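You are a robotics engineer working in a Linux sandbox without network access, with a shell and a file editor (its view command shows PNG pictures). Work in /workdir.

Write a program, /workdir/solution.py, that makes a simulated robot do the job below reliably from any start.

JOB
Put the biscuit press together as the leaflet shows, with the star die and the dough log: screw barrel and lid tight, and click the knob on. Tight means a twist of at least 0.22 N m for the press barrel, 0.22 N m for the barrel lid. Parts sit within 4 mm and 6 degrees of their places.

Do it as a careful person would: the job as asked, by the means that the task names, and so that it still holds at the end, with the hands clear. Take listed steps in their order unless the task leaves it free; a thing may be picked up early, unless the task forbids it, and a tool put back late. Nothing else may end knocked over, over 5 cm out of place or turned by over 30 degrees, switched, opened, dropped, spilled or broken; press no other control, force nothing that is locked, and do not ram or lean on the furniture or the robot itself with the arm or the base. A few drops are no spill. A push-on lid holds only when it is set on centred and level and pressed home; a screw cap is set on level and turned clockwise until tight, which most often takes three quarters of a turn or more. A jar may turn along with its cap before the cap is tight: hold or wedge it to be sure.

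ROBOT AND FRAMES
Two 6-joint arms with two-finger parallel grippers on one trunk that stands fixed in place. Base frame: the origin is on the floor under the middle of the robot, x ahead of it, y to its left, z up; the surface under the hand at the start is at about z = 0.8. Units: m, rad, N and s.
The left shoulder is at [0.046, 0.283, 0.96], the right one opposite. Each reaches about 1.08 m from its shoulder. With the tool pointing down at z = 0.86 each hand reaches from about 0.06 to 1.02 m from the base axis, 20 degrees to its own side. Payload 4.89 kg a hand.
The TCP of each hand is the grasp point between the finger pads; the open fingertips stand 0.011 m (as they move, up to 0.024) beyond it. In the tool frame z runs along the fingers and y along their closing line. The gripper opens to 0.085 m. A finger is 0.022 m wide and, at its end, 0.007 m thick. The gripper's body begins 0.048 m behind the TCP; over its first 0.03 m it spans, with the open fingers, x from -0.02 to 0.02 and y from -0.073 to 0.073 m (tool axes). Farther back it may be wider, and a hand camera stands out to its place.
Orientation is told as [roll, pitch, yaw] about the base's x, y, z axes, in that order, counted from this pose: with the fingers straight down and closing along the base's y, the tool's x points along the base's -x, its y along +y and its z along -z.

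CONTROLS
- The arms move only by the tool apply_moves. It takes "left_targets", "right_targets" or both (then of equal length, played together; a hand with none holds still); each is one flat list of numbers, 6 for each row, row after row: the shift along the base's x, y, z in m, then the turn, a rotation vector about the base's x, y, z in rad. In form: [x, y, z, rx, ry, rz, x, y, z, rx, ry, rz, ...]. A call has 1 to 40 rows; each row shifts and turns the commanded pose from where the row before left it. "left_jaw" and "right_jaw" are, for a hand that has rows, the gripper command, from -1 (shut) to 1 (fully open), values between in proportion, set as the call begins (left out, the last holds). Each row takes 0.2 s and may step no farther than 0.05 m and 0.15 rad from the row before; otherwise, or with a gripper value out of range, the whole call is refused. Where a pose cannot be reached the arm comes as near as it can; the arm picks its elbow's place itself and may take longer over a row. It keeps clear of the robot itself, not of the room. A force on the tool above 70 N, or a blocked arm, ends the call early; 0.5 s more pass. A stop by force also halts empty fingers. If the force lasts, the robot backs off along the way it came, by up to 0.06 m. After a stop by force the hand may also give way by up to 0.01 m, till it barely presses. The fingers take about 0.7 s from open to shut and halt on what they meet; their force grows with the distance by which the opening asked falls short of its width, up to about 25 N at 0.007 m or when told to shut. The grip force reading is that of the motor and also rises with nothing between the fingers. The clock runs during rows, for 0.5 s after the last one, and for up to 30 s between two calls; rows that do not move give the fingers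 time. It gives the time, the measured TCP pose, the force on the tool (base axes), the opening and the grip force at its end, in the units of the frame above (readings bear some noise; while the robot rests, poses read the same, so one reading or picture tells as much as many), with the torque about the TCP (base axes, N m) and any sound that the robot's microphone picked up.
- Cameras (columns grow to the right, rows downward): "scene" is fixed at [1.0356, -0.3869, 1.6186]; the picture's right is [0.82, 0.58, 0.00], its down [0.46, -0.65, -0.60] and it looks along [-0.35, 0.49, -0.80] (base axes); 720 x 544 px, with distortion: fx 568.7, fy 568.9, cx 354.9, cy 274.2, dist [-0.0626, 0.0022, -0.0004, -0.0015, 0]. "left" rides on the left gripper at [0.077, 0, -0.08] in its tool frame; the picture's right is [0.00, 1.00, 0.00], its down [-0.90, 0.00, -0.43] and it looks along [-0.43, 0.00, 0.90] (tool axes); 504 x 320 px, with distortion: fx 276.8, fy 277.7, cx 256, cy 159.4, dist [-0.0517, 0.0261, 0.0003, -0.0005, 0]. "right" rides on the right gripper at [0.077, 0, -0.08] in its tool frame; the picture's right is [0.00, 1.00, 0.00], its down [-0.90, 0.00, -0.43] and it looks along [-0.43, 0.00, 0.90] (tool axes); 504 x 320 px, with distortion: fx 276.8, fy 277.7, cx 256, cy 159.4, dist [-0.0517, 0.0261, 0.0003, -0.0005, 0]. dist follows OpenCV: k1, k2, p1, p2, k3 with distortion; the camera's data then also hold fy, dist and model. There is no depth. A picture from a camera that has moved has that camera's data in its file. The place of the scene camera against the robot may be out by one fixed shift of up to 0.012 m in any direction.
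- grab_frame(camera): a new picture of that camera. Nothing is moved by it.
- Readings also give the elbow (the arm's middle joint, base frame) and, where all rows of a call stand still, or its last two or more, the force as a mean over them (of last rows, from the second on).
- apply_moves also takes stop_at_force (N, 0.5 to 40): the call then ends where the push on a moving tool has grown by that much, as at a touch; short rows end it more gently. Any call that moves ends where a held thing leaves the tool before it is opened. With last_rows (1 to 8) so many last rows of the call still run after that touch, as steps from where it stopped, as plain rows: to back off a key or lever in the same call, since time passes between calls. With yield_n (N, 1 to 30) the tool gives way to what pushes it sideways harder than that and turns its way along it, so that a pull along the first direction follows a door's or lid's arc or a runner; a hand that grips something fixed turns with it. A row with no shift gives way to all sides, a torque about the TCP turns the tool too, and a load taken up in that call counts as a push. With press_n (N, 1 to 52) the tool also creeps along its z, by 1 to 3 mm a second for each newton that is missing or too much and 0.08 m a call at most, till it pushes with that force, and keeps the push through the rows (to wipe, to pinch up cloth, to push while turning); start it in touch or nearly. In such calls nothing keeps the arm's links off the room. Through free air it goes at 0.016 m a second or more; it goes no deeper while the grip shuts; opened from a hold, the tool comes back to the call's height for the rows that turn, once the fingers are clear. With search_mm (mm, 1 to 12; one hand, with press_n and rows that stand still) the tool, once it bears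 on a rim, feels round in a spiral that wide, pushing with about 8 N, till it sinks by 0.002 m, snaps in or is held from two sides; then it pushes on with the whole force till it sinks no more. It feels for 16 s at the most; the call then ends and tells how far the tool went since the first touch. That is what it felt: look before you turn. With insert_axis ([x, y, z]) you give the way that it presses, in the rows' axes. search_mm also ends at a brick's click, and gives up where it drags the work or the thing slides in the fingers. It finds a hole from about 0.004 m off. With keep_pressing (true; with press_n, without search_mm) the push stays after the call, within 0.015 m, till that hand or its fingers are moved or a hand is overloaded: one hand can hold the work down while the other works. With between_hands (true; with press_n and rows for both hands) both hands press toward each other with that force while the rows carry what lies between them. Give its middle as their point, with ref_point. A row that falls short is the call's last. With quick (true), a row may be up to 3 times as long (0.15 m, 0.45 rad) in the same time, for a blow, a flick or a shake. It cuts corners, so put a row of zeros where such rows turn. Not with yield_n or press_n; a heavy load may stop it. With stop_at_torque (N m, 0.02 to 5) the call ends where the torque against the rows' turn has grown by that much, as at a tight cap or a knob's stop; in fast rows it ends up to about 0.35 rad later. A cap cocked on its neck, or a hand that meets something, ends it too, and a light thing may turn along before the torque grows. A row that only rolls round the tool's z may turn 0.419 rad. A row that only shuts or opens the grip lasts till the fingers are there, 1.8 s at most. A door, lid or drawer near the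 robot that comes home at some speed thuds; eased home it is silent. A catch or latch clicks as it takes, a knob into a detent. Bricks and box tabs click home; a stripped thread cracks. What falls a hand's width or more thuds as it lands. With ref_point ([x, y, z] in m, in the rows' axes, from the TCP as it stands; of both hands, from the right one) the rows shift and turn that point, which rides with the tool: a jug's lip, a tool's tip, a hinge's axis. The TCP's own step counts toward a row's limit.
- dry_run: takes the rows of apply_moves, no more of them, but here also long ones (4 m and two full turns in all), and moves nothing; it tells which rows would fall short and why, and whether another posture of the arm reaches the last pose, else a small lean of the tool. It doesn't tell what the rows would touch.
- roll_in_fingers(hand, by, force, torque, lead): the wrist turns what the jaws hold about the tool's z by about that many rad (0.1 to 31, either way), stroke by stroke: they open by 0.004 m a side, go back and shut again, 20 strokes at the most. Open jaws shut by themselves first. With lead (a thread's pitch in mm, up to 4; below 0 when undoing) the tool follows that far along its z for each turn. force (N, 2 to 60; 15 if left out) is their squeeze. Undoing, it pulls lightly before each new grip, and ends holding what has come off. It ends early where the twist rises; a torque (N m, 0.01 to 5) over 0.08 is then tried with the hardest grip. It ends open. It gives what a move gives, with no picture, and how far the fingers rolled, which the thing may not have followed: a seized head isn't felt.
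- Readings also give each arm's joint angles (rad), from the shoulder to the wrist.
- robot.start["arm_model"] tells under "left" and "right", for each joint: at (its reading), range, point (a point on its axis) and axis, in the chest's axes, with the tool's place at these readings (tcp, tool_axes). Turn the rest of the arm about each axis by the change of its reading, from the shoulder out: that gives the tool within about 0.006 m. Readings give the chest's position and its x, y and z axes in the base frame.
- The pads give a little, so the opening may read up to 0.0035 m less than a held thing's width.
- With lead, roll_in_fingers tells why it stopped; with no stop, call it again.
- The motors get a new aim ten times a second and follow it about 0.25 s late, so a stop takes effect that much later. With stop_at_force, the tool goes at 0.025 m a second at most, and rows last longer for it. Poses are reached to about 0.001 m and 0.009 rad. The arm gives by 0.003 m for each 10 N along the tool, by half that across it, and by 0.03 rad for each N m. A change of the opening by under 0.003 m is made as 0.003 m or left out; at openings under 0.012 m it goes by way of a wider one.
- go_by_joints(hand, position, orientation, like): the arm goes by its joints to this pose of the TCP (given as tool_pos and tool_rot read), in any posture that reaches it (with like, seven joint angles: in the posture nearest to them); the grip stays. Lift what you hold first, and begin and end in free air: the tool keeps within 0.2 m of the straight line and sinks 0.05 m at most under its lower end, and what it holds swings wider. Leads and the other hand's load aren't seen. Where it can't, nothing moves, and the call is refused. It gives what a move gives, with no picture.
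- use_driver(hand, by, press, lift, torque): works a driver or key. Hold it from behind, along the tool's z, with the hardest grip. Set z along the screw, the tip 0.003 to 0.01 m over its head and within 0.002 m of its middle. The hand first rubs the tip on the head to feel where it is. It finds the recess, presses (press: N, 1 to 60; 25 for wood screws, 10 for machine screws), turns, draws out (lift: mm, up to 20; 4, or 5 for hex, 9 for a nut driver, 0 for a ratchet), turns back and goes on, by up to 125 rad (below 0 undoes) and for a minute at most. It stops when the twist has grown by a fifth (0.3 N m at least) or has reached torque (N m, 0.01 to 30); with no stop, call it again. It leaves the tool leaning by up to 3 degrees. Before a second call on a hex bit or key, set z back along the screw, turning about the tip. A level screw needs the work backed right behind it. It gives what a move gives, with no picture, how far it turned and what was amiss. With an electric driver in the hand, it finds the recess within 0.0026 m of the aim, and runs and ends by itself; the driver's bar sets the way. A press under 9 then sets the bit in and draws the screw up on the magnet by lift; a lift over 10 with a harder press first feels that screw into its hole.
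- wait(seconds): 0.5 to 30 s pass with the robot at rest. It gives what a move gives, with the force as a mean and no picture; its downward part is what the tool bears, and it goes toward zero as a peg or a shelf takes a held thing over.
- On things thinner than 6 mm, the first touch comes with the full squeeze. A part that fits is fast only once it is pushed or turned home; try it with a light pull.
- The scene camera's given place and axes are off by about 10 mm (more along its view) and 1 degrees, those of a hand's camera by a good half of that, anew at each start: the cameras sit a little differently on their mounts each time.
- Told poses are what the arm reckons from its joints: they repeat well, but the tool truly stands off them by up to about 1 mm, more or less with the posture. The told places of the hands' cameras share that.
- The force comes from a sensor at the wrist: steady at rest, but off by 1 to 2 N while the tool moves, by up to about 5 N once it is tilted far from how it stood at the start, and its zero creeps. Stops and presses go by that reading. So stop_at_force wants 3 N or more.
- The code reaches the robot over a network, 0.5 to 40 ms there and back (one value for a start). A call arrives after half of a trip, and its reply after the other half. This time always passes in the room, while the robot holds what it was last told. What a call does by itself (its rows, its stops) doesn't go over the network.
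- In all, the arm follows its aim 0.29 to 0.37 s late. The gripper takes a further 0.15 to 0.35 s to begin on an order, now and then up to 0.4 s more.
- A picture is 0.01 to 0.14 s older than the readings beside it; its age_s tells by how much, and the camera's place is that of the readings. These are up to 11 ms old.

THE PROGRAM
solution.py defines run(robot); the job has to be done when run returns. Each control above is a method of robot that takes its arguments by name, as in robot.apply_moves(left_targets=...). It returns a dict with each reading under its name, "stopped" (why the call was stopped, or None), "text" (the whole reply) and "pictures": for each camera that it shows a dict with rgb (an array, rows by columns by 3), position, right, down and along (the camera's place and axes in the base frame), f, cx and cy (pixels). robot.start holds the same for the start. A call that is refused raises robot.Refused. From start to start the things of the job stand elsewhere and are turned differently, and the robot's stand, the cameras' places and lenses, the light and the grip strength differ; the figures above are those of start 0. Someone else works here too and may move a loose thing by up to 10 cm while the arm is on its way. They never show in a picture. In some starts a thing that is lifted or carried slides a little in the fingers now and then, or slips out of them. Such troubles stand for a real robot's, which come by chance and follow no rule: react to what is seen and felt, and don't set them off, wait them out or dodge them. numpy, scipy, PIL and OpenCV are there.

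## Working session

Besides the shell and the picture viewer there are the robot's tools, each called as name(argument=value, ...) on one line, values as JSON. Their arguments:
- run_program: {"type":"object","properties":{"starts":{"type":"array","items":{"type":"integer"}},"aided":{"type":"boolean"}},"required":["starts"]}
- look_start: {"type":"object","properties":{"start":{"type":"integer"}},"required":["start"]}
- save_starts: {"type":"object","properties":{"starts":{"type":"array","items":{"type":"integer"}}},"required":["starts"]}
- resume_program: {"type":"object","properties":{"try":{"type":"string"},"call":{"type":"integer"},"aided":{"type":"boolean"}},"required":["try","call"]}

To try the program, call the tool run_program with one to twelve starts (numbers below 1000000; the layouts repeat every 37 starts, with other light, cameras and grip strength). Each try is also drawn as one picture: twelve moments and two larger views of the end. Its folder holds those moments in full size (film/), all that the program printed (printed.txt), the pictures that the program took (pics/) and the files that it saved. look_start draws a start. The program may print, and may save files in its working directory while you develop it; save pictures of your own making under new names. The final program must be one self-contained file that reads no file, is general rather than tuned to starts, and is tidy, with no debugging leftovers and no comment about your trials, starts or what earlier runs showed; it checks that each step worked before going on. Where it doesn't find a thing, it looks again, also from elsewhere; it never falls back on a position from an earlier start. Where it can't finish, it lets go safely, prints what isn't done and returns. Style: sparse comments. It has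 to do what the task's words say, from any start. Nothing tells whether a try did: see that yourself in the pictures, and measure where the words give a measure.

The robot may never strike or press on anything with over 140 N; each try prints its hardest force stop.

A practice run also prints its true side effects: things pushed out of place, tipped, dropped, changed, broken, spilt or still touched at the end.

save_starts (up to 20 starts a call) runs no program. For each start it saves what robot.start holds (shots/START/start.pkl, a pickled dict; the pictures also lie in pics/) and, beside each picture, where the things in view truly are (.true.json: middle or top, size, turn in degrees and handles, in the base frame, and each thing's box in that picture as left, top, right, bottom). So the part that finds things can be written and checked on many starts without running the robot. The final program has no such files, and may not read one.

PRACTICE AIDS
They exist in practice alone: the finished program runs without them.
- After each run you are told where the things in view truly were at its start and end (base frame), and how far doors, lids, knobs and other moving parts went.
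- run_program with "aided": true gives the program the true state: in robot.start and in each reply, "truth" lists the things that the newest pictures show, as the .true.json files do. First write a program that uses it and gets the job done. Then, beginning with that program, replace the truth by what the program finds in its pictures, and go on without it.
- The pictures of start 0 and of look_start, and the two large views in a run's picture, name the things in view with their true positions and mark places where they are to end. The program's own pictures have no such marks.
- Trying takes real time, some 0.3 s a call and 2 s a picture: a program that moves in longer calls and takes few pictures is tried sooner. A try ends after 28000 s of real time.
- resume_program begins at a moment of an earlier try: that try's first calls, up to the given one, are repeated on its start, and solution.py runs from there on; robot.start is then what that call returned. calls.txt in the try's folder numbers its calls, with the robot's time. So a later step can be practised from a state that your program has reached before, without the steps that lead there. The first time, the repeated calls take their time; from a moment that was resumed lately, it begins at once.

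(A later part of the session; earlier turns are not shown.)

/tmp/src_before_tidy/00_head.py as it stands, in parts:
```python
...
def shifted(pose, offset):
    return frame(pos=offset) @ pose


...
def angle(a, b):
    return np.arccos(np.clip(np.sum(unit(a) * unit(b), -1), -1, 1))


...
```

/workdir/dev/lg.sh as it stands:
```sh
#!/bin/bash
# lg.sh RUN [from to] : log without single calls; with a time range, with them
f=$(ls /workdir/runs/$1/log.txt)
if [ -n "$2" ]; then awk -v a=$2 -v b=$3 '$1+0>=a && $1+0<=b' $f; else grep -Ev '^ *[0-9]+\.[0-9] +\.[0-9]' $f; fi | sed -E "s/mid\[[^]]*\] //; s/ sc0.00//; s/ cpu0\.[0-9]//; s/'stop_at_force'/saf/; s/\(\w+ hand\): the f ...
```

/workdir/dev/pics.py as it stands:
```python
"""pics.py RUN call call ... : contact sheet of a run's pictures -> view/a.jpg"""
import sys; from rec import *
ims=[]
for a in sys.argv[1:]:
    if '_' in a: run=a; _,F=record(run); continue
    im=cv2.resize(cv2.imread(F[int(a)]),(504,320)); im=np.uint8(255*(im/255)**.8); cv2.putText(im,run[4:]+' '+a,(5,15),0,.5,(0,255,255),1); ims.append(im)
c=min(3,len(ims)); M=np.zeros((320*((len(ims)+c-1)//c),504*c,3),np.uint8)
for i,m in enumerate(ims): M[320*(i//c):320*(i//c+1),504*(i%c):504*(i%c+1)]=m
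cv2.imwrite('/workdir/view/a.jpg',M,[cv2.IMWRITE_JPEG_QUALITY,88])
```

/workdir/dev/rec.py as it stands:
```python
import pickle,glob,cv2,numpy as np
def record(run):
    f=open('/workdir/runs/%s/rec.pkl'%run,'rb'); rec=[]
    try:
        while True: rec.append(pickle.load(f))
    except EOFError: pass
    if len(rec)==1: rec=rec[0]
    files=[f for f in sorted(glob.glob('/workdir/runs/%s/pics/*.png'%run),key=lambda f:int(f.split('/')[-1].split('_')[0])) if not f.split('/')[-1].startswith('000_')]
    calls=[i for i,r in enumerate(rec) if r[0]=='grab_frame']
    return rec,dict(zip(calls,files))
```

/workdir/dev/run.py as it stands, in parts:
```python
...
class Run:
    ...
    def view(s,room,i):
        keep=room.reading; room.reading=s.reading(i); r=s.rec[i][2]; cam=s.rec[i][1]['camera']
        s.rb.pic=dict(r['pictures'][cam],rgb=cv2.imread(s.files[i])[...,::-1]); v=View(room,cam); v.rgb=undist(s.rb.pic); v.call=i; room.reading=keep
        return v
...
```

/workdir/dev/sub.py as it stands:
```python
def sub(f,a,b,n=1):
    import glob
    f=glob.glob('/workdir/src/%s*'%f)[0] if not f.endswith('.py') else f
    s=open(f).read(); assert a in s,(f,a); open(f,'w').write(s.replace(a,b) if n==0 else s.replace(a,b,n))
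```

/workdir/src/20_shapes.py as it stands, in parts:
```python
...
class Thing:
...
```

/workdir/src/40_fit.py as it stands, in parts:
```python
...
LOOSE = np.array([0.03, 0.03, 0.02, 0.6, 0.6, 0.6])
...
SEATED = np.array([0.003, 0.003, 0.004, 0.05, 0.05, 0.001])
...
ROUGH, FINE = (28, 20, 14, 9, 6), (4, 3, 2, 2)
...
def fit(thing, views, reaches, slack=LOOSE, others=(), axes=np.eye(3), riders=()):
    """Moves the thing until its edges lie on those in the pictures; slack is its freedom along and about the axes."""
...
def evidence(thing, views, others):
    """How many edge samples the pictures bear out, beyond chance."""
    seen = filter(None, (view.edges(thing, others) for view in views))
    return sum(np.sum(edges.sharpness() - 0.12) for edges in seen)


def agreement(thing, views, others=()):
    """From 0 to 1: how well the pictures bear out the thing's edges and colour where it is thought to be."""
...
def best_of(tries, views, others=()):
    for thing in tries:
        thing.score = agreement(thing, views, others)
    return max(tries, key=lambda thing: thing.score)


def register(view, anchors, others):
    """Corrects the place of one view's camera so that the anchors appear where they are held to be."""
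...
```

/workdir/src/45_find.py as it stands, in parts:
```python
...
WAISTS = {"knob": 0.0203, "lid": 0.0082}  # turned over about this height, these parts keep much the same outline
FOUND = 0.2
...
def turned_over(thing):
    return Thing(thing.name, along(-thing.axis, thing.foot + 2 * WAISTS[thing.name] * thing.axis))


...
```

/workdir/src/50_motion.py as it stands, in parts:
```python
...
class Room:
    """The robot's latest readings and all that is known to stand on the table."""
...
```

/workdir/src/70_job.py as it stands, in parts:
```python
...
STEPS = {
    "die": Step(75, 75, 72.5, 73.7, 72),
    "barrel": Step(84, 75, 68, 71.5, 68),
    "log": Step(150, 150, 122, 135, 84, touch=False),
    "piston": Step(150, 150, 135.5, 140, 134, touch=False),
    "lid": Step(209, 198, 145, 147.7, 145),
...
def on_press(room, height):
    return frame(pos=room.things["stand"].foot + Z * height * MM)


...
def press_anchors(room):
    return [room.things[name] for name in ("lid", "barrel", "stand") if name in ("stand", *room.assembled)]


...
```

```bash
cd /workdir; dev/lg.sh 034_start53 | tail -60 | cut -c1-220; cat src/20_shapes.py | head -90
```

```text
2749.7 > press_knob 
2762.9 ! press_knob the knob did not click
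2768.0 ! click the knob did not click
2768.0 ! assemble the knob did not click
2780.0 > survey 
2926.4 < survey 
 board tilt0.0
 leaflet tilt0.0 sc0.81
 stand tilt0.0 sc0.41
 die tilt0.0
 barrel tilt0.0
 log tilt0.0
 piston tilt0.0
 lid tilt0.0
 collar tilt0.0
 knob tilt0.0
 flower die tilt0.0 sc0.82
 ribbon die tilt0.0 sc0.75 yaw179.8 cpu18.4
2926.4 > assemble knob
2926.4 > click 
2935.8 > pinch_rod 
2935.8 = align lid tilt0.0 agree0.50 
2935.8 = align barrel tilt0.0 agree0.34 
2935.8 = align collar tilt0.0 agree0.64 
2935.8 = align piston tilt0.0 agree0.00 
2935.8 = align knob tilt0.0 agree0.01 
2935.8 < align [0.5 -0.2 -0.0]
2948.8 > press_knob 
2962.2 ! press_knob the knob did not click
2967.3 ! click the knob did not click
2967.3 ! assemble the knob did not click
2979.3 > survey 
3119.1 < survey 
 board tilt0.0
 leaflet tilt0.0 sc0.82
 stand tilt0.0 sc0.38
 die tilt0.0
 barrel tilt0.0
 log tilt0.0
 piston tilt0.0
 lid tilt0.0
 collar tilt0.0
 knob tilt0.0
 flower die tilt0.0 sc0.82
 ribbon die tilt20.4 sc0.50 yaw-0.1 cpu17.1
3119.1 > assemble knob
3119.1 > click 
3128.7 > pinch_rod 
3128.7 = align lid tilt0.0 agree0.44 
3128.7 = align barrel tilt0.0 agree0.28 
3128.7 = align collar tilt0.0 agree0.72 
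3128.7 = align piston tilt0.0 agree0.00 
3128.7 = align knob tilt0.0 agree0.01 
3128.7 < align [0.8 -1.5 -0.0]
3141.9 > press_knob 
3155.4 ! press_knob the knob did not click
3160.5 ! click the knob did not click
3160.5 ! assemble the knob did not click
3172.5 cpu 425.742638567
3172.5 maxrss 305


# ---------------------------------------------------------------- the things

class Piece:
    """A solid lofted through rings of corners, with samples along all its edges."""

    def __init__(self, rings, spacing):
        beside, above = np.roll(rings, -1, 1), np.roll(rings, -1, 0)
        faces = unit(np.cross(np.roll(beside, -1, 0) - rings, above - beside))
        start, run, one, other = (np.stack(pair).reshape(-1, 3) for pair in (
            (rings, rings), (beside - rings, above - rings),
            (faces, faces), (np.roll(faces, 1, 0), np.roll(faces, 1, 1))))
        length = np.linalg.norm(run, axis=1)
        counts = np.ceil(length / spacing).astype(int)
        edge = np.repeat(np.arange(len(counts)), counts)
        share = (np.concatenate([np.arange(n) for n in counts]) + 0.5) / counts[edge]
        self.samples = np.stack([start[edge] + share[:, None] * run[edge], unit(run)[edge], one[edge], other[edge]], 1)
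        self.corners = rings.reshape(-1, 3)


class Block(Piece):
    def __init__(self, size, centre, lean=0.0):
        self.half, self.place = np.array(size) * MM / 2, frame(spin(Y * lean), np.array(centre) * MM)
        square = np.array([(1, 1), (-1, 1), (-1, -1), (1, -1)])
        rings = np.array([np.c_[square * scale, np.full(4, z)] for scale, z in ((0, -1), (1, -1), (1, 1), (0, 1))])
        super().__init__(carry(self.place, rings * self.half), max(0.003, self.half.max() * 0.042))

    def distance(self, points):
        beyond = np.abs((points - self.place[:3, 3]) @ self.place[:3, :3]) - self.half
        return np.linalg.norm(np.maximum(beyond, 0), axis=-1) + np.minimum(beyond.max(-1), 0)


class Turned(Piece):
    """A body of revolution; its profile is (radius, height) in mm, anticlockwise."""
    CELL, MARGIN = 0.25, 40

    def __init__(self, profile, x=0.0):
        profile = np.array(profile, float)
        self.place = X * x * MM
        around = heading(np.linspace(0, 2 * np.pi, int(np.clip(profile[:, 0].max() / 2, 5, 14)) * 4, endpoint=False))
        super().__init__((profile[:, :1, None] * around + profile[:, 1:, None] * Z) * MM + self.place, 0.004)
        self.origin = np.array([0, profile[:, 1].min() - self.MARGIN])
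        solid = np.zeros(((profile.max(0) + self.MARGIN - self.origin) / self.CELL).astype(int), np.uint8)
        cv2.fillPoly(solid, [np.round((profile - self.origin) / self.CELL).astype(np.int32)[:, ::-1].copy()], 1)
        self.table = (ndimage.distance_transform_edt(1 - solid) - ndimage.distance_transform_edt(solid)) * self.CELL

    def distance(self, points):
        r = np.hypot(points[..., 0] - self.place[0], points[..., 1]) / (MM * self.CELL)
        z = (points[..., 2] / MM - self.origin[1]) / self.CELL
        i, j = np.clip(r, 0, self.table.shape[0] - 1), np.clip(z, 0, self.table.shape[1] - 1)
        return (self.table[(i + 0.5).astype(int), (j + 0.5).astype(int)] + np.hypot(r - i, z - j) * self.CELL) * MM


class Shape:
    def __init__(self, colour, *pieces):
        self.colour, self.pieces = colour, pieces
        self.samples = np.concatenate([p.samples for p in pieces])
        self.crease = np.sum(self.samples[:, 2] * self.samples[:, 3], 1) < 0.6
        self.corners = np.concatenate([p.corners for p in pieces])
        self.low, self.high = self.corners.min(0), self.corners.max(0)
        self.middle = (self.low + self.high) / 2
        self.radius, self.height = self.high[0], self.high[2]
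        self.reach = np.linalg.norm(self.corners - self.middle, axis=1).max()

    def distance(self, points):
        return np.min([p.distance(points) for p in self.pieces], 0)


def tube(inner, outer, bottom, top):
    return [(inner, bottom), (outer, bottom), (outer, top), (inner, top)]


SHAPES = {
    "board": Shape("blue", Block((280, 440, 12), (0, 0, 6))),
    "leaflet": Shape("grey", Block((3, 421, 302), (-75.8, 0, 135.3), lean=-0.526)),
    "stand": Shape("red", Block((129.4, 109.4, 12.6), (0, 0, 6.3)),
                   *(Block((29.6, 23.2, 7), (x, 0, 57.2)) for x in (-46.8, 46.8)),
                   *(Turned(tube(0, 5.4, 12.6, 64.7), x) for x in (-52.3, 52.3)),
                   Turned(tube(18.7, 33.9, 53.7, 60.7)),
                   Turned([(17.7, 60.7), (26.5, 60.7), (26.5, 74.5), (24.2, 74.5), (24.2, 72.1), (17.7, 72.1)])),
    "die": Shape("yellow", Turned(tube(0, 22.6, 0, 11.6))),
    "flower die": Shape("green", Turned(tube(0, 22.6, 0, 11.8))),
    "ribbon die": Shape("white", Turned(tube(0, 22.9, 0, 11.6))),
    "barrel": Shape("grey", Turned([(28.4, 0), (32.1, 0), (32.1, 25.8), (24.5, 26.2), (24.5, 87.8), (21.1, 87.8),
                                    (21.1, 22), (28.4, 22)])),
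    "log": Shape("tan", Turned([(0, 0), (17.5, 0), (19.5, 2), (19.5, 48.4), (17.5, 50.4), (0, 50.4)])),
    "piston": Shape("white", Turned(tube(0, 20.3, 0, 11.3)), Turned(tube(0, 4.8, 11.3, 74))),
    "lid": Shape("black", Turned([(25.5, 0), (29, 0), (29, 16.4), (5.6, 16.4), (5.6, 11), (25.5, 11)])),
    "collar": Shape("yellow", Turned(tube(5.6, 12, 0, 15.8))),
```

```bash
cd /workdir; cat src/50_motion.py
```

```text
# ---------------------------------------------------------------- moving

SIDE_LIMIT = 0.78
NEAR_EDGE = 0.25
FAR = 0.04
MARGIN = 0.018
TALLEST_THING = 0.27
LEVERS = np.array([0.9, 0.9, 0.6, 0.3, 0.3, 0.1])
DETOURS = ((0, 0, 0), (0.05, 0, 0), (0, 0, 0.06), (0.1, 0.01, 0), (0.17, 0.04, 0), (0.04, 0, 0.12), (0.25, 0.08, 0),
           (0.12, 0.08, 0), (0.33, 0.15, 0))  # up, toward the shoulder, back along the tool


class Room:
    """The robot's latest readings and all that is known to stand on the table."""

    def __init__(self, robot):
        self.robot, self.reading = robot, robot.start
        self.arms = [Arm(self, "left", -1), Arm(self, "right", 1)]
        self.mounts = {name: np.eye(4) for name in ("left", "right", "scene")}
        self.gains, self.things, self.clutter = {}, {}, None
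        self.assembled, self.mistaken = {}, []
        self.lost, self.phantoms = [], []  # parts that may have been left on the press, and the room kept for them
        self.leeway = 0.0
        self.unknown_below = TABLE + TALLEST_THING

    def call(self, control, **arguments):
        self.reading = getattr(self.robot, control)(**arguments)
        return self.reading

    def clearance(self, spheres, ignore=(), snug=()):
        """Least distance of each set of spheres from everything, up to FAR; fingertips may come near what is snug."""
        centres, radii = spheres[..., :3], spheres[..., 3]
        allowance = (radii < 2.5 * MM) * 0.008
        height = centres[..., 2] - self.unknown_below + allowance * ("board" in snug)
        free = np.minimum(height, FAR + radii if self.clutter is None else self.clutter.distance(centres) + self.leeway)
        free = np.minimum(np.maximum(free, NEAR_EDGE - centres[..., 0]), SIDE_LIMIT - np.abs(centres[..., 1]))
        for thing in *self.things.values(), *self.phantoms:
            if thing.name not in ignore:
                corners = carry(thing.pose, thing.shape.corners)
                near = np.maximum(corners.min(0) - centres, centres - corners.max(0)).max(-1) < radii + FAR
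                loose = thing.name in LOOSE_THINGS and thing.name not in self.assembled
                extra = allowance[near] * (thing.name in snug) + self.leeway * loose
                free[near] = np.minimum(free[near], thing.distance(centres[near]) + extra)
        return np.minimum((free - radii).min(-1), FAR)

    def in_sight(self, lines):
        leaflet = self.things.get("leaflet")
        return leaflet is None or leaflet.distance(lines[..., :3]).min(-1) > 0.025


class Arm:
    def __init__(self, room, name, sign):
        self.room, self.name = room, name
        self.linkage = Linkage(room.reading["arm_model"][name], np.array(room.reading["chest position"]), sign)
        self.load, self.trail = None, []

    def read(self, key):
        return np.array(self.room.reading[f"{self.name}_{key}"])

    @property
    def pose(self):
        return frame(Rotation.from_euler("xyz", self.read("tool_rot")).as_matrix() @ TOOL_DOWN, self.read("tool_pos"))

    @property
    def joints(self):
        return np.delete(self.read("joint angles"), 2)

    @property
    def gap(self):
        return float(self.read("finger_gap"))

    @property
    def other(self):
        return self.room.arms[self is self.room.arms[0]]

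    def hand(self, pose, gap=None, load=None):
        spheres = hand_spheres(self.gap if gap is None else gap)
        if load is not None:
            corners = carry(load.pose, load.shape.corners[::3])
            spheres = np.r_[spheres, np.c_[corners, np.zeros(len(corners))]]
        return carry_spheres(pose, spheres)

    def bulk(self, q):
        return np.concatenate([carry_spheres(self.linkage.pose(q), HAND_BULK), self.linkage.spheres(q)], -2)

    def clearance(self, q, gap=None, load=None, ignore=(), snug=()):
        """Least distance from the table's things and from the robot itself, for each set of joint angles."""
        bulk = self.bulk(q)
        hand, links = bulk[..., :len(HAND_BULK), :], bulk[..., len(HAND_BULK):, :]
        spheres = np.concatenate([self.hand(self.linkage.pose(q), gap, load), links], -2)
        return np.min([self.room.clearance(spheres, ignore, snug), self.other.distance(spheres, bulk),
                       apart(hand, links[..., :OWN_FAR_LINKS, :]) - 0.01], 0)

    def clearance_at(self, pose, gap, ignore=()):
        q = self.linkage.solve(pose)
        return -np.inf if np.isnan(q).any() else self.clearance(q[None], gap, ignore=ignore)[0]

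    def distance(self, spheres, bulk):
        """How far the other arm is from this one; hand against hand is reckoned finely where they come close."""
        mine = self.bulk(self.joints)
        free = apart(bulk, mine) - 0.02
        close = free < FAR + 0.08 * bool(self.load)
        hand, links = self.hand(self.pose, load=self.load), mine[len(HAND_BULK):]
        free[close] = np.minimum(apart(spheres[close], hand), apart(bulk[close], links) - 0.02)
        return free

    def route(self, goal, gap, margin):
        """Joint angles at the corners of a free way to the goal pose, or None."""
        vias = []
        for pose in self.pose, goal:
            inward, back = unit((self.linkage.base - pose[:3, 3]) * (1, 1, 0)), -pose[:3, 2]
            vias.append(self.linkage.solve(shifted(pose, np.dot(DETOURS, (Z, inward, back)))))
        vias[0][0] = self.joints
        ends = np.array([vias[0][0], vias[1][0]])
        if np.isnan(ends).any():
            return None
        at_ends = self.clearance(ends, gap, self.load) - 2 * MM

        @cache
        def free(a, b):
            """Near its ends a way may be as tight as they are; farther off it has to keep the full margin."""
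            a, b = vias[a[0]][a[1]], vias[b[0]][b[1]]
            if np.isnan(a + b).any():
                return False
            path = np.linspace(a, b, 2 + int(np.abs(b - a) @ LEVERS / 0.012))
            gone = np.linalg.norm((path[:, None] - ends) * LEVERS, axis=-1)
            needed = np.minimum((at_ends + 0.2 * np.maximum(gone - 0.07, 0)).min(1), margin)
            return all(np.all(self.clearance(path[k::4], gap, self.load) >= needed[k::4])
                       for k in (0, 2, 1, 3) if k < len(path))

        for i, j in sorted(product(range(len(DETOURS)), repeat=2), key=sum):
            if free((0, 0), (0, i)) and free((1, j), (1, 0)) and free((0, i), (1, j)):
                return [ends[0], vias[0][i], vias[1][j], ends[1]]
        return None

    def travel(self, goal, gap=None, margins=(MARGIN, MARGIN / 3)):
        """Goes to the pose around everything known; tells whether there was a way."""
        corners = next(filter(None, (self.route(goal, max(gap or 0, self.gap), margin) for margin in margins)), None)
        if corners is None:
            return False
        self.trail.append(self.pose)
        poses = []
        for a, b in zip(corners, corners[1:]):
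            if not np.array_equal(a, b):
                fine = self.linkage.pose(np.linspace(a, b, 60))
                steps = np.array([difference(p, n) for p, n in zip(fine, fine[1:])])
                count = (np.linalg.norm(steps.reshape(-1, 2, 3), axis=-1) / (0.04, 0.125)).max() * len(steps)
                poses += [*self.linkage.pose(np.linspace(a, b, 2 + int(count))[1:]), fine[-1]]
        poses.append(goal)
        for first in range(0, len(poses), 40):
            reply = self.follow(poses[first:first + 40], gap)
            if reply["stopped"]:
                raise Trouble(f"the {self.name} arm was stopped on its way: {reply['stopped']}")
        return True

    def follow(self, poses, gap=None, **options):
        """Moves through the poses. Where the load is felt to shift but is still there, it goes on."""
        if gap is not None:
            options[f"{self.name}_jaw"] = float(np.clip(2 * gap / OPEN - 1, -1, 1))
        for _ in range(3):
            rows = [difference(a, b) for a, b in zip([self.pose, *poses], poses)]
            reply = self.room.call("apply_moves", **{f"{self.name}_targets": np.ravel(rows).tolist()}, **options)
            shift_felt = "left the tool" in (reply["stopped"] or "")
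            for arm in self.room.arms:
                if arm.load and (arm.load.name != "log" or shift_felt):
                    arm.check_load()
            if not (shift_felt and any(arm.load for arm in self.room.arms)):
                break
            poses = poses[np.argmin([np.linalg.norm(difference(self.pose, pose)) for pose in poses]):]
        return reply

    def check_load(self):
        """The jaws shut when a hard part is gone; dough has to be looked at."""
        held = self.carried
        if held.name == "log":
            view, core = self.look(), held.foot + held.axis * held.shape.height * np.linspace(0.6, 0.95, 8)[:, None]
            there = view.tint(held.shape.colour, view.project(core)).mean() > 0.55
        else:
            there = self.gap > GRIPS[held.name].width - 0.005
        if not there:
            self.load = None
            raise Trouble(f"the {held.name} has slipped out of the fingers")

    def slide(self, goal, step=0.02, gap=None, **options):
        """A straight move."""
        start = self.pose
        way = difference(start, goal)
        count = min(39, 1 + int(max(np.linalg.norm(way[:3]) / step, np.linalg.norm(way[3:]) / 0.12)))
        return self.follow([nudged(start, way * (i + 1) / count) for i in range(count)] + [goal], gap, **options)

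    def set_jaws(self, gap):
        return self.follow([self.pose] * 2, gap)

    def rise(self, height):
        if self.pose[2, 3] < height:
            self.slide(shifted(self.pose, Z * (height - self.pose[2, 3])), 0.03)

    def park(self):
        """Goes to the resting place, if need be by the poses it came through."""
        home = frame(TOOL_DOWN, (0.36, -0.46 * self.linkage.sign, TABLE + 0.44))
        trail = self.trail[-4:]
        while np.linalg.norm(difference(self.pose, home)) > 0.02 and not self.travel(home):
            if not trail:
                raise Trouble(f"the {self.name} arm finds no way to its resting place")
            self.travel(trail.pop())
        self.trail = []

    def look(self):
        return View(self.room, self.name)

    @property
    def carried(self):
        return Thing(self.load.name, self.pose @ self.load.pose)

    def hides(self, points, eyes):
        """The share of the points that this hand hides from each eye."""
        spheres = self.hand(self.pose)
        toward, offsets = unit(eyes[:, None] - points), spheres[:, :3] - points[:, None]
        ahead = np.maximum(np.einsum("epj,psj->eps", toward, offsets), 0)
        return np.any(np.sum(offsets ** 2, -1) - ahead ** 2 < (spheres[:, 3] + 0.002) ** 2, -1).mean(-1)

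    def look_around(self, point, distance, count, seen=(), elevations=(50, 65, 80)):
        """Views of the point from sides as different as the arm can manage."""
        grid = np.array(list(product(np.radians(range(0, 360, 20)), np.radians(elevations),
                                     np.radians((-90, -45, 0, 45, 90)), (1, 1.2, 1.5))))
        azimuth, elevation, roll, scale = grid.T
        outward = heading(azimuth) * np.cos(elevation)[:, None] + Z * np.sin(elevation)[:, None]
        right = heading(azimuth - np.pi / 2)
        axes = np.stack([right, np.cross(-outward, right), -outward], -1) @ spin(Z * roll[:, None])
        eyes = point + outward * (distance * scale)[:, None]
        poses = frame(axes, eyes) @ inv(CAMERA_MOUNT)
        q = self.linkage.solve(poses)
        tilt = angle(poses[:, :3, 2], -Z)
        usable = np.flatnonzero((q[:, 4] > 0.3) & (tilt < 1.7 - np.radians(min(elevations))))
        sight = np.moveaxis(beads(point + outward[usable] * 0.07, eyes[usable], 0, 14), 0, 1)
        usable = usable[self.room.in_sight(sight) & (self.room.clearance(self.hand(poses[usable])[:, ::3]) > 0.015)]
        cost = 1.5 * (scale - 1) + 0.5 * tilt + 0.6 * np.abs(elevation - elevation.mean())
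        if self.other.load:
            held = self.other.carried
            points = carry(held.pose, held.shape.corners[::len(held.shape.corners) // 24 | 1])
            cost[usable] += 4 * self.other.hides(points, eyes[usable])
        views, sides = [], [unit(view.eye - point) for view in seen]
        widest = 1.3 if self.other.load else 0.8
        while len(views) < count and len(usable):
            novelty = np.min([np.minimum(angle(outward[usable], side), widest) for side in sides], 0) if sides else 0
            best = usable[np.argmin(cost[usable] - 2 * novelty + 0.06 * np.abs(q[usable] - self.joints).sum(1))]
            usable = usable[usable != best]
            if self.clearance(q[[best]])[0] > MARGIN and self.travel(poses[best], margins=[MARGIN]):
                views.append(self.look())
                sides.append(outward[best])
        return views
```

```bash
cd /workdir/dev; cat > t19.py <<'E'
from run import *
R=Run('034_start53'); cs=(861,863,865); name='knob'
room=R.room(cs[-1]); vs=[R.view(room,c) for c in cs]; o=room.things.values()
for v in vs: register(v,press_anchors(room),o)
place=on_press(room,STEPS[name].rest)
tries=[fit(Thing(name,shifted(place,Z*up)),vs,FINE+FINE,SEATED,o) for up in (0,.003,.006)]
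t=best_of(tries,vs,o)
print('up',t.score,evidence(t,vs,o),(t.middle-room.things['stand'].foot)*1000,np.degrees(angle(t.axis,Z)))
for sl in SEATED,LOOSE:
  u=fit(turned_over(t),vs,FINE+FINE,sl,o)
  print('twin',agreement(u,vs,o),evidence(u,vs,o),(u.middle-room.things['stand'].foot)*1000,np.degrees(angle(u.axis,Z)))
E
python3 t19.py; python3 pics.py 034_start53 861 863 865; cd ..; dev/lg.sh 034_start53 | grep -n -i 'knob' | head -40 | cut -c1-200; tail -30 src/20_shapes.py
```

```text
up 0.6363340062105827 74.44576485264604 [  1.28650717  -0.5754816  212.74735358] 0.23537811180831558
twin 0.43564549318232043 212.02759694668873 [  1.33595542  -0.59701609 223.87615773] 179.2511703105686
twin 0.4449306149833806 215.32181800826953 [  1.31967671  -0.63074364 223.89774545] 179.38659992812404
10: knob tilt0.0 sc0.74
33: knob tilt0.0 sc0.75
123: knob tilt0.0 sc0.73
171: knob tilt0.0 sc0.71
269:2074.5 > assemble knob
270:2074.5 > locate knob
271:2101.3 < locate knob tilt0.0 sc0.67 cpu1.4
273:2108.3 > pick knob
274:2119.7 = pick knob tilt0.0 sc0.67 agree0.59 
275:2125.1 = pick knob tilt0.0 sc0.67 agree0.42 
276:2129.3 ! pick the knob has slipped out of the fingers
277:2129.3 ! assemble the knob has slipped out of the fingers
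290: knob tilt1.6 sc0.62
292:2283.1 > assemble knob
293:2283.1 > stands_on_press knob
294:2303.0 = stands_on_press knob tilt1.3 agree0.02 rel[-1.3 -0.5 193.4]
295:2303.0 = stands_on_press knob tilt0.3 agree0.01 rel[-0.1 -0.2 196.3]
296:2303.0 = stands_on_press knob tilt0.6 agree0.01 rel[-2.6 -0.0 205.0]
298:2303.0 > locate knob
299:2328.6 < locate knob tilt2.3 sc0.55 cpu1.3
301:2336.0 > pick knob
302:2346.9 = pick knob tilt0.8 sc0.55 agree0.40 
303:2352.3 = pick knob tilt0.6 sc0.55 agree0.38 
306:2374.8 < watch 3 views knob tilt3.7 hold[4.8 -0.5 41.0] lean-16.4 sc0.19 cpu1.6
308:2396.9 < watch 3 views knob tilt3.0 hold[6.2 0.0 28.6] lean-19.4 sc0.25 cpu2.1
310:2413.2 < watch 3 views knob tilt0.7 hold[5.8 0.4 28.7] lean-18.9 sc0.22 cpu1.6
314:2457.2 < watch 3 views knob tilt2.3 hold[7.4 0.3 40.3] lean-20.9 sc0.24 cpu1.7
316:2474.5 < watch 3 views knob tilt0.2 hold[7.7 -0.0 39.9] lean-21.3 sc0.19 cpu1.6
318:2484.1 > let_go knob tilt0.3 rel[0.8 -0.1 199.7]
319:2486.8 > stands_on_press knob
320:2509.4 = stands_on_press knob tilt0.7 agree0.56 rel[1.3 -0.5 198.3]
321:2509.4 = stands_on_press knob tilt0.7 agree0.56 rel[1.3 -0.5 198.3]
322:2509.4 = stands_on_press knob tilt0.7 agree0.56 rel[1.3 -0.5 198.3]
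330:2523.8 = align knob tilt0.0 agree0.06 
332:2536.9 > press_knob 
333:2569.4 ! press_knob the knob did not click
334:2574.5 ! click the knob did not click
335:2574.5 ! assemble the knob did not click
347: knob tilt0.0
350:2727.4 > assemble knob


@dataclass(eq=False)
class Thing:
    name: str
    pose: np.ndarray
    score: float = 0.0

    @property
    def shape(self):
        return SHAPES[self.name]

    @property
    def axis(self):
        return self.pose[:3, 2]

    @property
    def foot(self):
        return self.pose[:3, 3]

    @property
    def level(self):
        return abs(self.axis[2]) > 0.9999

    @property
    def middle(self):
        return self.foot + self.pose[:3, :3] @ self.shape.middle

    def distance(self, points):
        return self.shape.distance((points - self.foot) @ self.pose[:3, :3])
```

View /workdir/view/a.jpg

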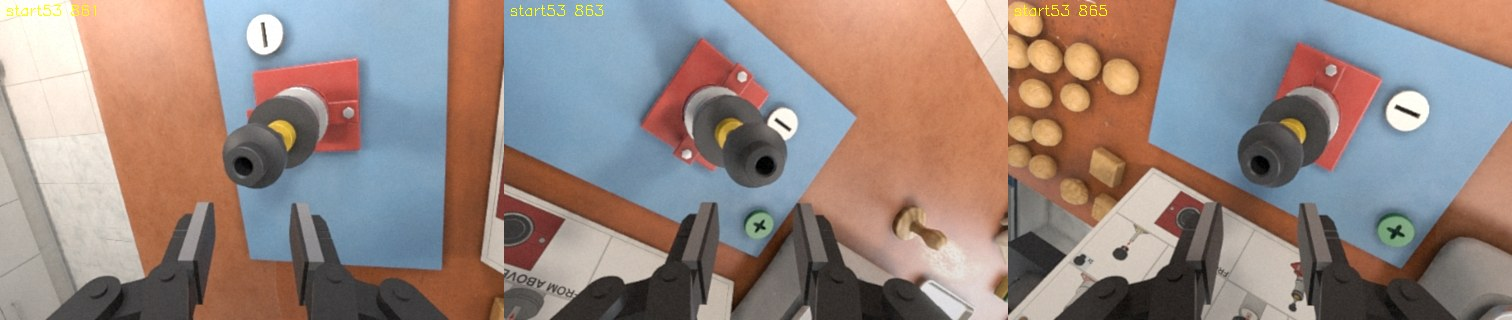

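```bash
cd /workdir/dev; python3 - <<'E'
from sub import sub
sub('80','''    thing = best_of(tries, views, others)
    if thing.score > 0.7 * FOUND:
        room.things[name], off''','''    thing = best_of(tries, views, others)
    if name in WAISTS:
        twin = best_of([fit(turned_over(thing), views, FINE + FINE, SEATED, others)], views, others)
        if evidence(twin, views, others) > 1.6 * evidence(thing, views, others):
            thing = twin
    if thing.score > 0.7 * FOUND:
        room.things[name], off''')
E
cat > tail_knob.py <<'E'
_PRE={'die':72,'barrel':62,'log':84,'piston':134,'lid':139,'collar':156}
_init2=Room.__init__
def _ri2(self,robot):
    _init2(self,robot); self.assembled=dict(_PRE)
Room.__init__=_ri2
_asm=assemble
def assemble(room,name):
    if name not in _PRE: _asm(room,name)
E
cat build.py; cd ..; grep -n '2129\|2130\|2131\|213[2-9]\.' runs/034_start53/log.txt | head; sed -n 722,735p runs/034_start53/calls.txt | cut -c1-200
```

```text
"""build.py [extra.py ...]: concatenates src/*.py (+ dev tails) into solution.py"""
import sys,glob
src=''.join(open(f).read() for f in sorted(glob.glob('/workdir/src/*.py')))
for f in sys.argv[1:]: src+='\n\n'+open(f).read()
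open('/workdir/solution.py','w').write(src)
print(len(src.split('\n')),'lines')
998:2129.3    .727 l 6  [915.9 87.4 890.1] F [1.2 0.4 -1.5] g 25.9 ['stopped in row 6 (left hand): the held thing left the tool; the commanded pose is now the ']
999:2129.3    ! pick the knob has slipped out of the fingers
1000:2129.3   ! assemble the knob has slipped out of the fingers
1001:2135.9  .728 l 29  [359.3 459.4 1240.0] F [0.7 1.1 -1.2] g 0.0 
1002:2135.9  > survey 
1003:2135.9   .729 pic scene
722 2122.7 s apply_moves
723 2123.8 s apply_moves
724 2125.1 s apply_moves
725 2125.2 s grab_frame
726 2127.3 s apply_moves
727 2129.3 s apply_moves
728 2135.9 s apply_moves
729 2135.9 s grab_frame
730 2140.7 s apply_moves
731 2140.8 s grab_frame
732 2144.7 s apply_moves
733 2144.8 s grab_frame
734 2150.7 s apply_moves
735 2155.0 s apply_moves
```

```bash
cd /workdir; python3 dev/build.py dev/hooks.py dev/tail_knob.py; ls runs | tail -3
```

```text
1963 lines
034_start69
034_start72
034_start76
```

resume_program(try="034_start53", call=728)

```text
start 53: the program ran to its end; ended at 3561 s after 412 calls; force stops 0; side effects: bp knob on the floor; picture: runs/035_start53/film.png
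truly, at the start (base frame, m): biscuit press stand middle [0.835, -0.046, 0.849], turned -178.0 degrees; star die middle [0.695, -0.1, 0.818], turned -74.0 degrees; chilled dough log middle [0.807, -0.226, 0.837], turned -171.0 degrees; press piston middle [0.821, 0.188, 0.849], turned -147.0 degrees; stop collar middle [0.877, -0.236, 0.82], turned 155.0 degrees; press barrel middle [0.706, 0.145, 0.842], turned -135.0 degrees; barrel lid middle [0.832, 0.101, 0.82], turned -176.0 degrees; press knob middle [0.923, 0.086, 0.826], turned 66.0 degrees; weighing scale middle [0.612, -0.45, 0.858], turned -90.0 degrees; scale tare key middle [0.484, -0.49, 0.865], slid to -0.0 (shut 0.0, open 0.002); press leaflet middle [0.525, -0.04, 0.933], turned 90.0 degrees; scale power key middle [0.484, -0.541, 0.865], slid to -0.0 (shut 0.0, open 0.002); flower die middle [0.735, -0.212, 0.818], turned 92.0 degrees; dough block middle [0.479, 0.242, 0.811]; dough block middle [0.575, 0.259, 0.811]; wooden biscuit press middle [0.885, -0.505, 0.843], turned -90.0 degrees
truly, at the end (base frame, m): biscuit press stand middle [0.835, -0.046, 0.849], turned 180.0 degrees; press piston middle [0.835, -0.046, 0.983], turned -163.0 degrees; stop collar middle [0.835, -0.045, 0.976], turned 165.0 degrees; press barrel middle [0.835, -0.046, 0.918], turned 106.0 degrees; barrel lid middle [0.835, -0.046, 0.959], turned 166.0 degrees; scale tare key middle [0.484, -0.49, 0.865], slid to -0.0 (shut 0.0, open 0.002); scale power key middle [0.484, -0.541, 0.865], slid to -0.0 (shut 0.0, open 0.002); dough ball middle [0.485, 0.48, 0.818]; dough ball middle [0.497, 0.409, 0.819]
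truly, parts that move: scale tare key slides from 0 (shut) to 2 (open) mm: -0 at the start, -0 to -0 on the way, -0 at the end; scale power key slides from 0 (shut) to 2 (open) mm: -0 at the start, -0 to -0 on the way, -0 at the end
Looking again: the knob has slipped out of the fingers
Looking again: the knob is not to be seen
Looking again: the knob is not to be seen
Looking again: the knob is not to be seen
Looking again: the knob is not to be seen
Not done: knob
```

```bash
cd /workdir; d=$(ls runs | tail -1); dev/lg.sh $d | cut -c1-200
```

```text
2135.9 > survey 
2282.9 < survey 
 board tilt0.0
 leaflet tilt0.0 sc0.81
 stand tilt0.0 sc0.37
 die tilt0.0
 barrel tilt0.0
 log tilt0.0
 piston tilt0.0
 lid tilt0.0
 collar tilt0.0
 flower die tilt0.0 sc0.78
 knob tilt180.0 sc0.50
 ribbon die tilt0.0 sc0.75 yaw-0.1 cpu17.7
2282.9 > assemble knob
2282.9 > locate knob
2303.3 < locate knob tilt180.0 sc0.49 cpu1.2
2310.9 < plan_move none
2310.9 < plan_move none
2310.9 < plan_move cost8.57 left tilt50 open54 lean130 hold[-11.3 0.0 7.5] cpu2.9
2310.9 > pick knob
2321.6 = pick knob tilt180.0 sc0.49 agree0.45 
2326.2 = pick knob tilt180.0 sc0.49 agree0.28 
2330.1 < pick 
2330.1 > set_down 
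2353.4 < watch 3 views knob tilt63.9 hold[-14.3 0.5 8.1] lean130.4 sc0.64
2358.6 > let_go knob tilt63.9 rel[-55.7 173.8 8.7]
2362.0 > locate knob
2379.2 < locate knob tilt61.6 sc0.66 cpu1.2
2385.9 < plan_move cost3.81 left tilt42 open54 lean-20 hold[6.8 0.0 36.2] cpu5.0
2385.9 > pick knob
2398.3 = pick knob tilt61.9 sc0.66 agree0.68 
2403.1 = pick knob tilt61.9 sc0.66 agree0.47 
2407.6 < pick 
2407.6 > insert 
2410.5 ! insert the knob has slipped out of the fingers
2410.5 ! assemble the knob has slipped out of the fingers
2416.7 > survey 
2674.3 < survey 
 board tilt0.0
 leaflet tilt0.0 sc0.81
 stand tilt0.0 sc0.37
 die tilt0.0
 barrel tilt0.0
 log tilt0.0
 piston tilt0.0
 lid tilt0.0
 collar tilt0.0
 flower die tilt0.0 sc0.78
 ribbon die tilt0.0 sc0.74 yaw-0.1 cpu48.1
2674.3 > assemble knob
2674.3 > stands_on_press knob
2695.8 = stands_on_press knob tilt0.1 agree0.01 rel[-1.1 0.6 195.7]
2695.8 = stands_on_press knob tilt0.5 agree0.02 rel[-1.7 -0.7 201.5]
2695.8 = stands_on_press knob tilt0.2 agree0.02 rel[-2.1 0.8 206.4]
2695.8 = stands_on_press knob tilt177.9 agree0.01 rel[-2.1 -0.6 216.1]
2695.8 < stands_on_press False None | stand tilt0.0 sc0.37 yaw0.0 cpu2.6
2695.8 > locate knob
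2695.8 ! locate the knob is not to be seen
2695.8 ! assemble the knob is not to be seen
2703.9 > survey 
2962.3 < survey 
 board tilt0.0
 leaflet tilt0.0 sc0.82
 stand tilt0.0 sc0.37
 die tilt0.0
 barrel tilt0.0
 log tilt0.0
 piston tilt0.0
 lid tilt0.0
 collar tilt0.0
 flower die tilt0.0 sc0.78
 ribbon die tilt0.0 sc0.73 yaw-0.1 cpu47.4
2962.3 > assemble knob
2962.3 > stands_on_press knob
2983.5 = stands_on_press knob tilt0.1 agree0.02 rel[-1.7 -0.4 193.8]
2983.5 = stands_on_press knob tilt0.5 agree0.01 rel[-1.4 0.8 198.6]
2983.5 = stands_on_press knob tilt0.4 agree0.02 rel[-2.2 0.2 205.3]
2983.5 = stands_on_press knob tilt178.9 agree0.01 rel[-1.4 -0.7 204.7]
2983.5 < stands_on_press False None | stand tilt0.0 sc0.37 yaw0.0 cpu2.6
2983.5 > locate knob
2983.5 ! locate the knob is not to be seen
2983.5 ! assemble the knob is not to be seen
2991.6 > survey 
3246.2 < survey 
 board tilt0.0
 leaflet tilt0.0 sc0.81
 stand tilt0.0 sc0.37
 die tilt0.0
 barrel tilt0.0
 log tilt0.0
 piston tilt0.0
 lid tilt0.0
 collar tilt0.0
 flower die tilt0.0 sc0.79
 ribbon die tilt0.0 sc0.75 yaw-0.1 cpu44.4
3246.2 > assemble knob
3246.2 > stands_on_press knob
3266.8 = stands_on_press knob tilt0.1 agree0.01 rel[0.0 0.2 196.1]
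3266.8 = stands_on_press knob tilt0.3 agree0.01 rel[1.0 0.6 198.9]
3266.8 = stands_on_press knob tilt0.4 agree0.02 rel[-2.7 0.3 204.0]
3266.8 = stands_on_press knob tilt176.3 agree0.01 rel[-2.1 -0.2 215.3]
3266.8 < stands_on_press False None | stand tilt0.0 sc0.37 yaw0.1 cpu2.3
3266.8 > locate knob
3266.8 ! locate the knob is not to be seen
3266.8 ! assemble the knob is not to be seen
3274.6 > survey 
3532.0 < survey 
 board tilt0.0
 leaflet tilt0.0 sc0.80
 stand tilt0.0 sc0.37
 die tilt0.0
 barrel tilt0.0
 log tilt0.0
 piston tilt0.0
 lid tilt0.0
 collar tilt0.0
 flower die tilt0.0 sc0.79
 ribbon die tilt0.0 sc0.75 yaw-0.1 cpu46.1
3532.0 > assemble knob
3532.0 > stands_on_press knob
3552.9 = stands_on_press knob tilt0.4 agree0.02 rel[-1.7 -0.5 193.4]
3552.9 = stands_on_press knob tilt0.2 agree0.01 rel[1.2 0.6 198.7]
3552.9 = stands_on_press knob tilt0.1 agree0.02 rel[-2.3 0.7 205.2]
3552.9 = stands_on_press knob tilt178.8 agree0.01 rel[-1.2 -1.2 204.3]
3552.9 < stands_on_press False None | stand tilt0.0 sc0.37 yaw0.1 cpu2.4
3552.9 > locate knob
3552.9 ! locate the knob is not to be seen
3552.9 ! assemble the knob is not to be seen
3560.8 cpu 227.874685658
3560.8 maxrss 320
```

```bash
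cd /workdir; dev/lg.sh 035_start53 2385 2417 | cut -c1-260; grep -n '"knob"' src/20_shapes.py; grep -A2 '"knob": Shape' src/20_shapes.py; dev/lg.sh 034_start53 2119 2130 | cut -c1-260; grep -h 'slipped' runs/03[2-4]*/log.txt | grep -v assemble | cut -c1-100
```

```text
2385.9 .80 l 25 [360.1 459.5 1239.6] F [0.7 1.2 -1.2] g 50.0 
2385.9 < plan_move cost3.81 left tilt42 open54 lean-20 hold[6.8 0.0 36.2] cpu5.0
2385.9 > pick knob
2396.9 .81 l 26 {'left_jaw': 0.271} [773.2 112.5 902.0] F [-0.5 1.3 -1.2] g 54.0 
2396.9 .82 pic left
2398.3 .83 l 3 {'left_jaw': 0.271} [769.1 101.0 895.8] F [-0.3 0.8 -1.0] g 54.0 
2398.3 .84 pic left
2398.3 = pick knob tilt61.9 sc0.66 agree0.68 
2399.5 .85 l 2 [768.8 100.1 881.3] F [-0.3 0.8 -0.8] g 54.0 
2401.8 .86 l 5 {saf: 6} [768.8 100.3 847.1] F [-0.5 0.8 -1.2] g 54.0 
2403.1 .87 l 3 {saf: 6} [768.8 100.1 843.9] F [-0.3 0.8 -0.9] g 54.0 
2403.1 .88 pic left
2403.1 = pick knob tilt61.9 sc0.66 agree0.47 
2405.5 .89 l 2 {'left_jaw': -1.0} [768.8 100.0 844.0] F [-0.7 1.0 1.5] g 37.6 
2407.6 .90 l 7 [768.7 100.0 896.1] F [-0.3 1.0 -1.3] g 37.6 
2407.6 < pick 
2407.6 > insert 
2410.5 .91 l 20 [811.0 6.0 1050.2] F [0.5 0.8 -1.2] g 10.1 ['heard: thud', 'stopped in row 11 (left hand): the held thing left the tool; the commanded pose is now the']
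2410.5 ! insert the knob has slipped out of the fingers
2410.5 ! assemble the knob has slipped out of the fingers
2416.7 .92 l 27 [360.2 459.8 1239.9] F [0.4 0.9 -0.7] g 0.0 ['heard: thud, thud']
2416.7 > survey 
2416.7 .93 pic scene
91:    "knob": Shape("black", Turned([(5.3, 0), (10.7, 0), (10.7, 11.7), (18.8, 15.9), (18.8, 24.7), (14, 28.6), (0, 28.6),
    "knob": Shape("black", Turned([(5.3, 0), (10.7, 0), (10.7, 11.7), (18.8, 15.9), (18.8, 24.7), (14, 28.6), (0, 28.6),
                                   (0, 11), (5.3, 11)])),
}
2119.7 .719 l 4 {'left_jaw': 0.271} [916.3 87.9 889.6] F [1.0 0.3 -1.4] g 54.4 
2119.7 .720 pic left
2119.7 = pick knob tilt0.0 sc0.67 agree0.59 
2120.8 .721 l 2 [916.2 87.1 876.8] F [1.0 0.8 -1.0] g 54.4 
2122.7 .722 l 4 {saf: 6} [916.6 86.9 851.6] F [1.0 0.4 -1.5] g 54.4 
2123.8 .723 l 2 {saf: 6} [916.3 87.8 851.2] F [1.1 0.1 -1.5] g 54.4 
2125.1 .724 l 3 {saf: 6} [916.2 87.7 848.3] F [1.1 0.3 -1.3] g 54.4 
2125.1 .725 pic left
2125.1 = pick knob tilt0.0 sc0.67 agree0.42 
2127.3 .726 l 2 {'left_jaw': -1.0} [916.1 87.7 848.5] F [1.1 0.4 -1.5] g 37.6 
2129.3 .727 l 6 [915.9 87.4 890.1] F [1.2 0.4 -1.5] g 25.9 ['stopped in row 6 (left hand): the held thing left the tool; the commanded pose is now the ']
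2129.3 ! pick the knob has slipped out of the fingers
2129.3 ! assemble the knob has slipped out of the fingers
1328.3    ! pick the knob has slipped out of the fingers
 707.8    ! pick the log has slipped out of the fingers
 934.2    ! pick the log has slipped out of the fingers
 583.7    ! insert the barrel has slipped out of the fingers
 816.8    ! set_down the barrel has slipped out of the fingers
1045.7    ! insert the barrel has slipped out of the fingers
 342.9    ! pick the barrel has slipped out of the fingers
 229.0    ! pick the die has slipped out of the fingers
 874.7    ! insert the log has slipped out of the fingers
2129.3    ! pick the knob has slipped out of the fingers
 418.4    ! pick the barrel has slipped out of the fingers
```

View /workdir/runs/035_start53/film.png

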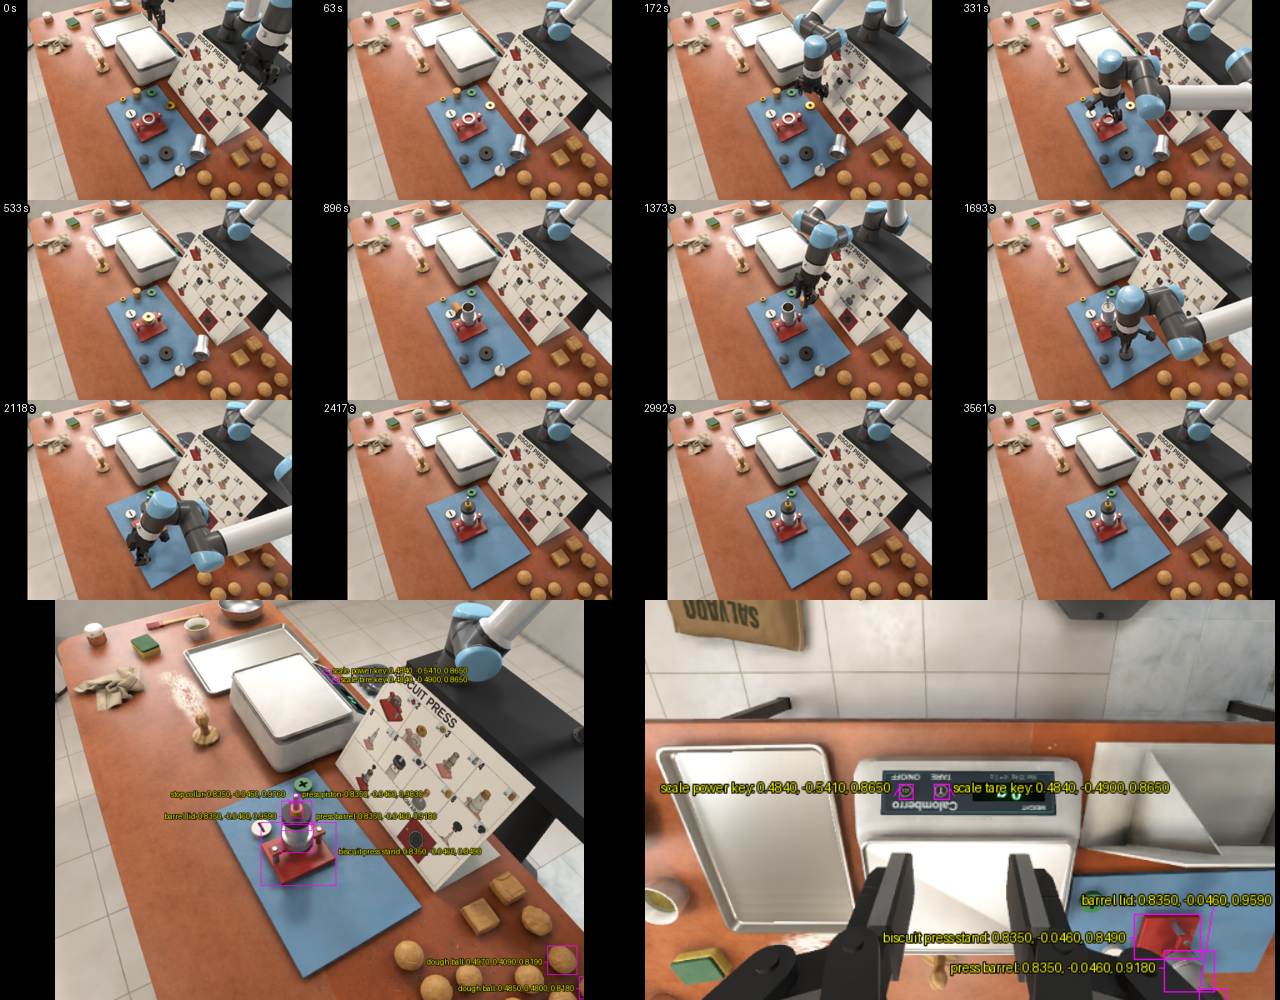

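```bash
cd /workdir; python3 dev/build.py dev/hooks.py; awk 'length>120{print FILENAME": "FNR}' src/*.py
cat dev/sum.sh
```

```text
1953 lines
#!/bin/bash
# sum.sh NNN : one summary per run of a batch
for d in $(ls -d /workdir/runs/$1_* | sort -t t -k3 -n); do r=$(basename $d)
echo "== $r t=$(tail -1 $d/log.txt | awk '{print $1}') $(tail -2 $d/log.txt | awk '{printf "%s %d ",$2,$3}') picks=$(grep -c '> pick' $d/log.txt) watches=$(grep -c '< watch' $d/log.txt)"
grep -E ' ! ' $d/log.txt | grep -v '! assemble.*slipped' | awk '{k=$0; sub(/^ *[0-9.]+ +! [a-z_]+ /,"",k); if(k!=p) print; p=k}' | sed -E 's/ +/ /g' | cut -c1-140 | head -8
grep leant $d/log.txt | sed -E 's/^ *[0-9.]+ +(\.[0-9]+).*(the [a-z ]*) leant[^0-9]*([0-9]+ N).*/\1 \2 LEANT \3/' | head -4
grep -A3 Traceback $d/log.txt | head -2; done
```

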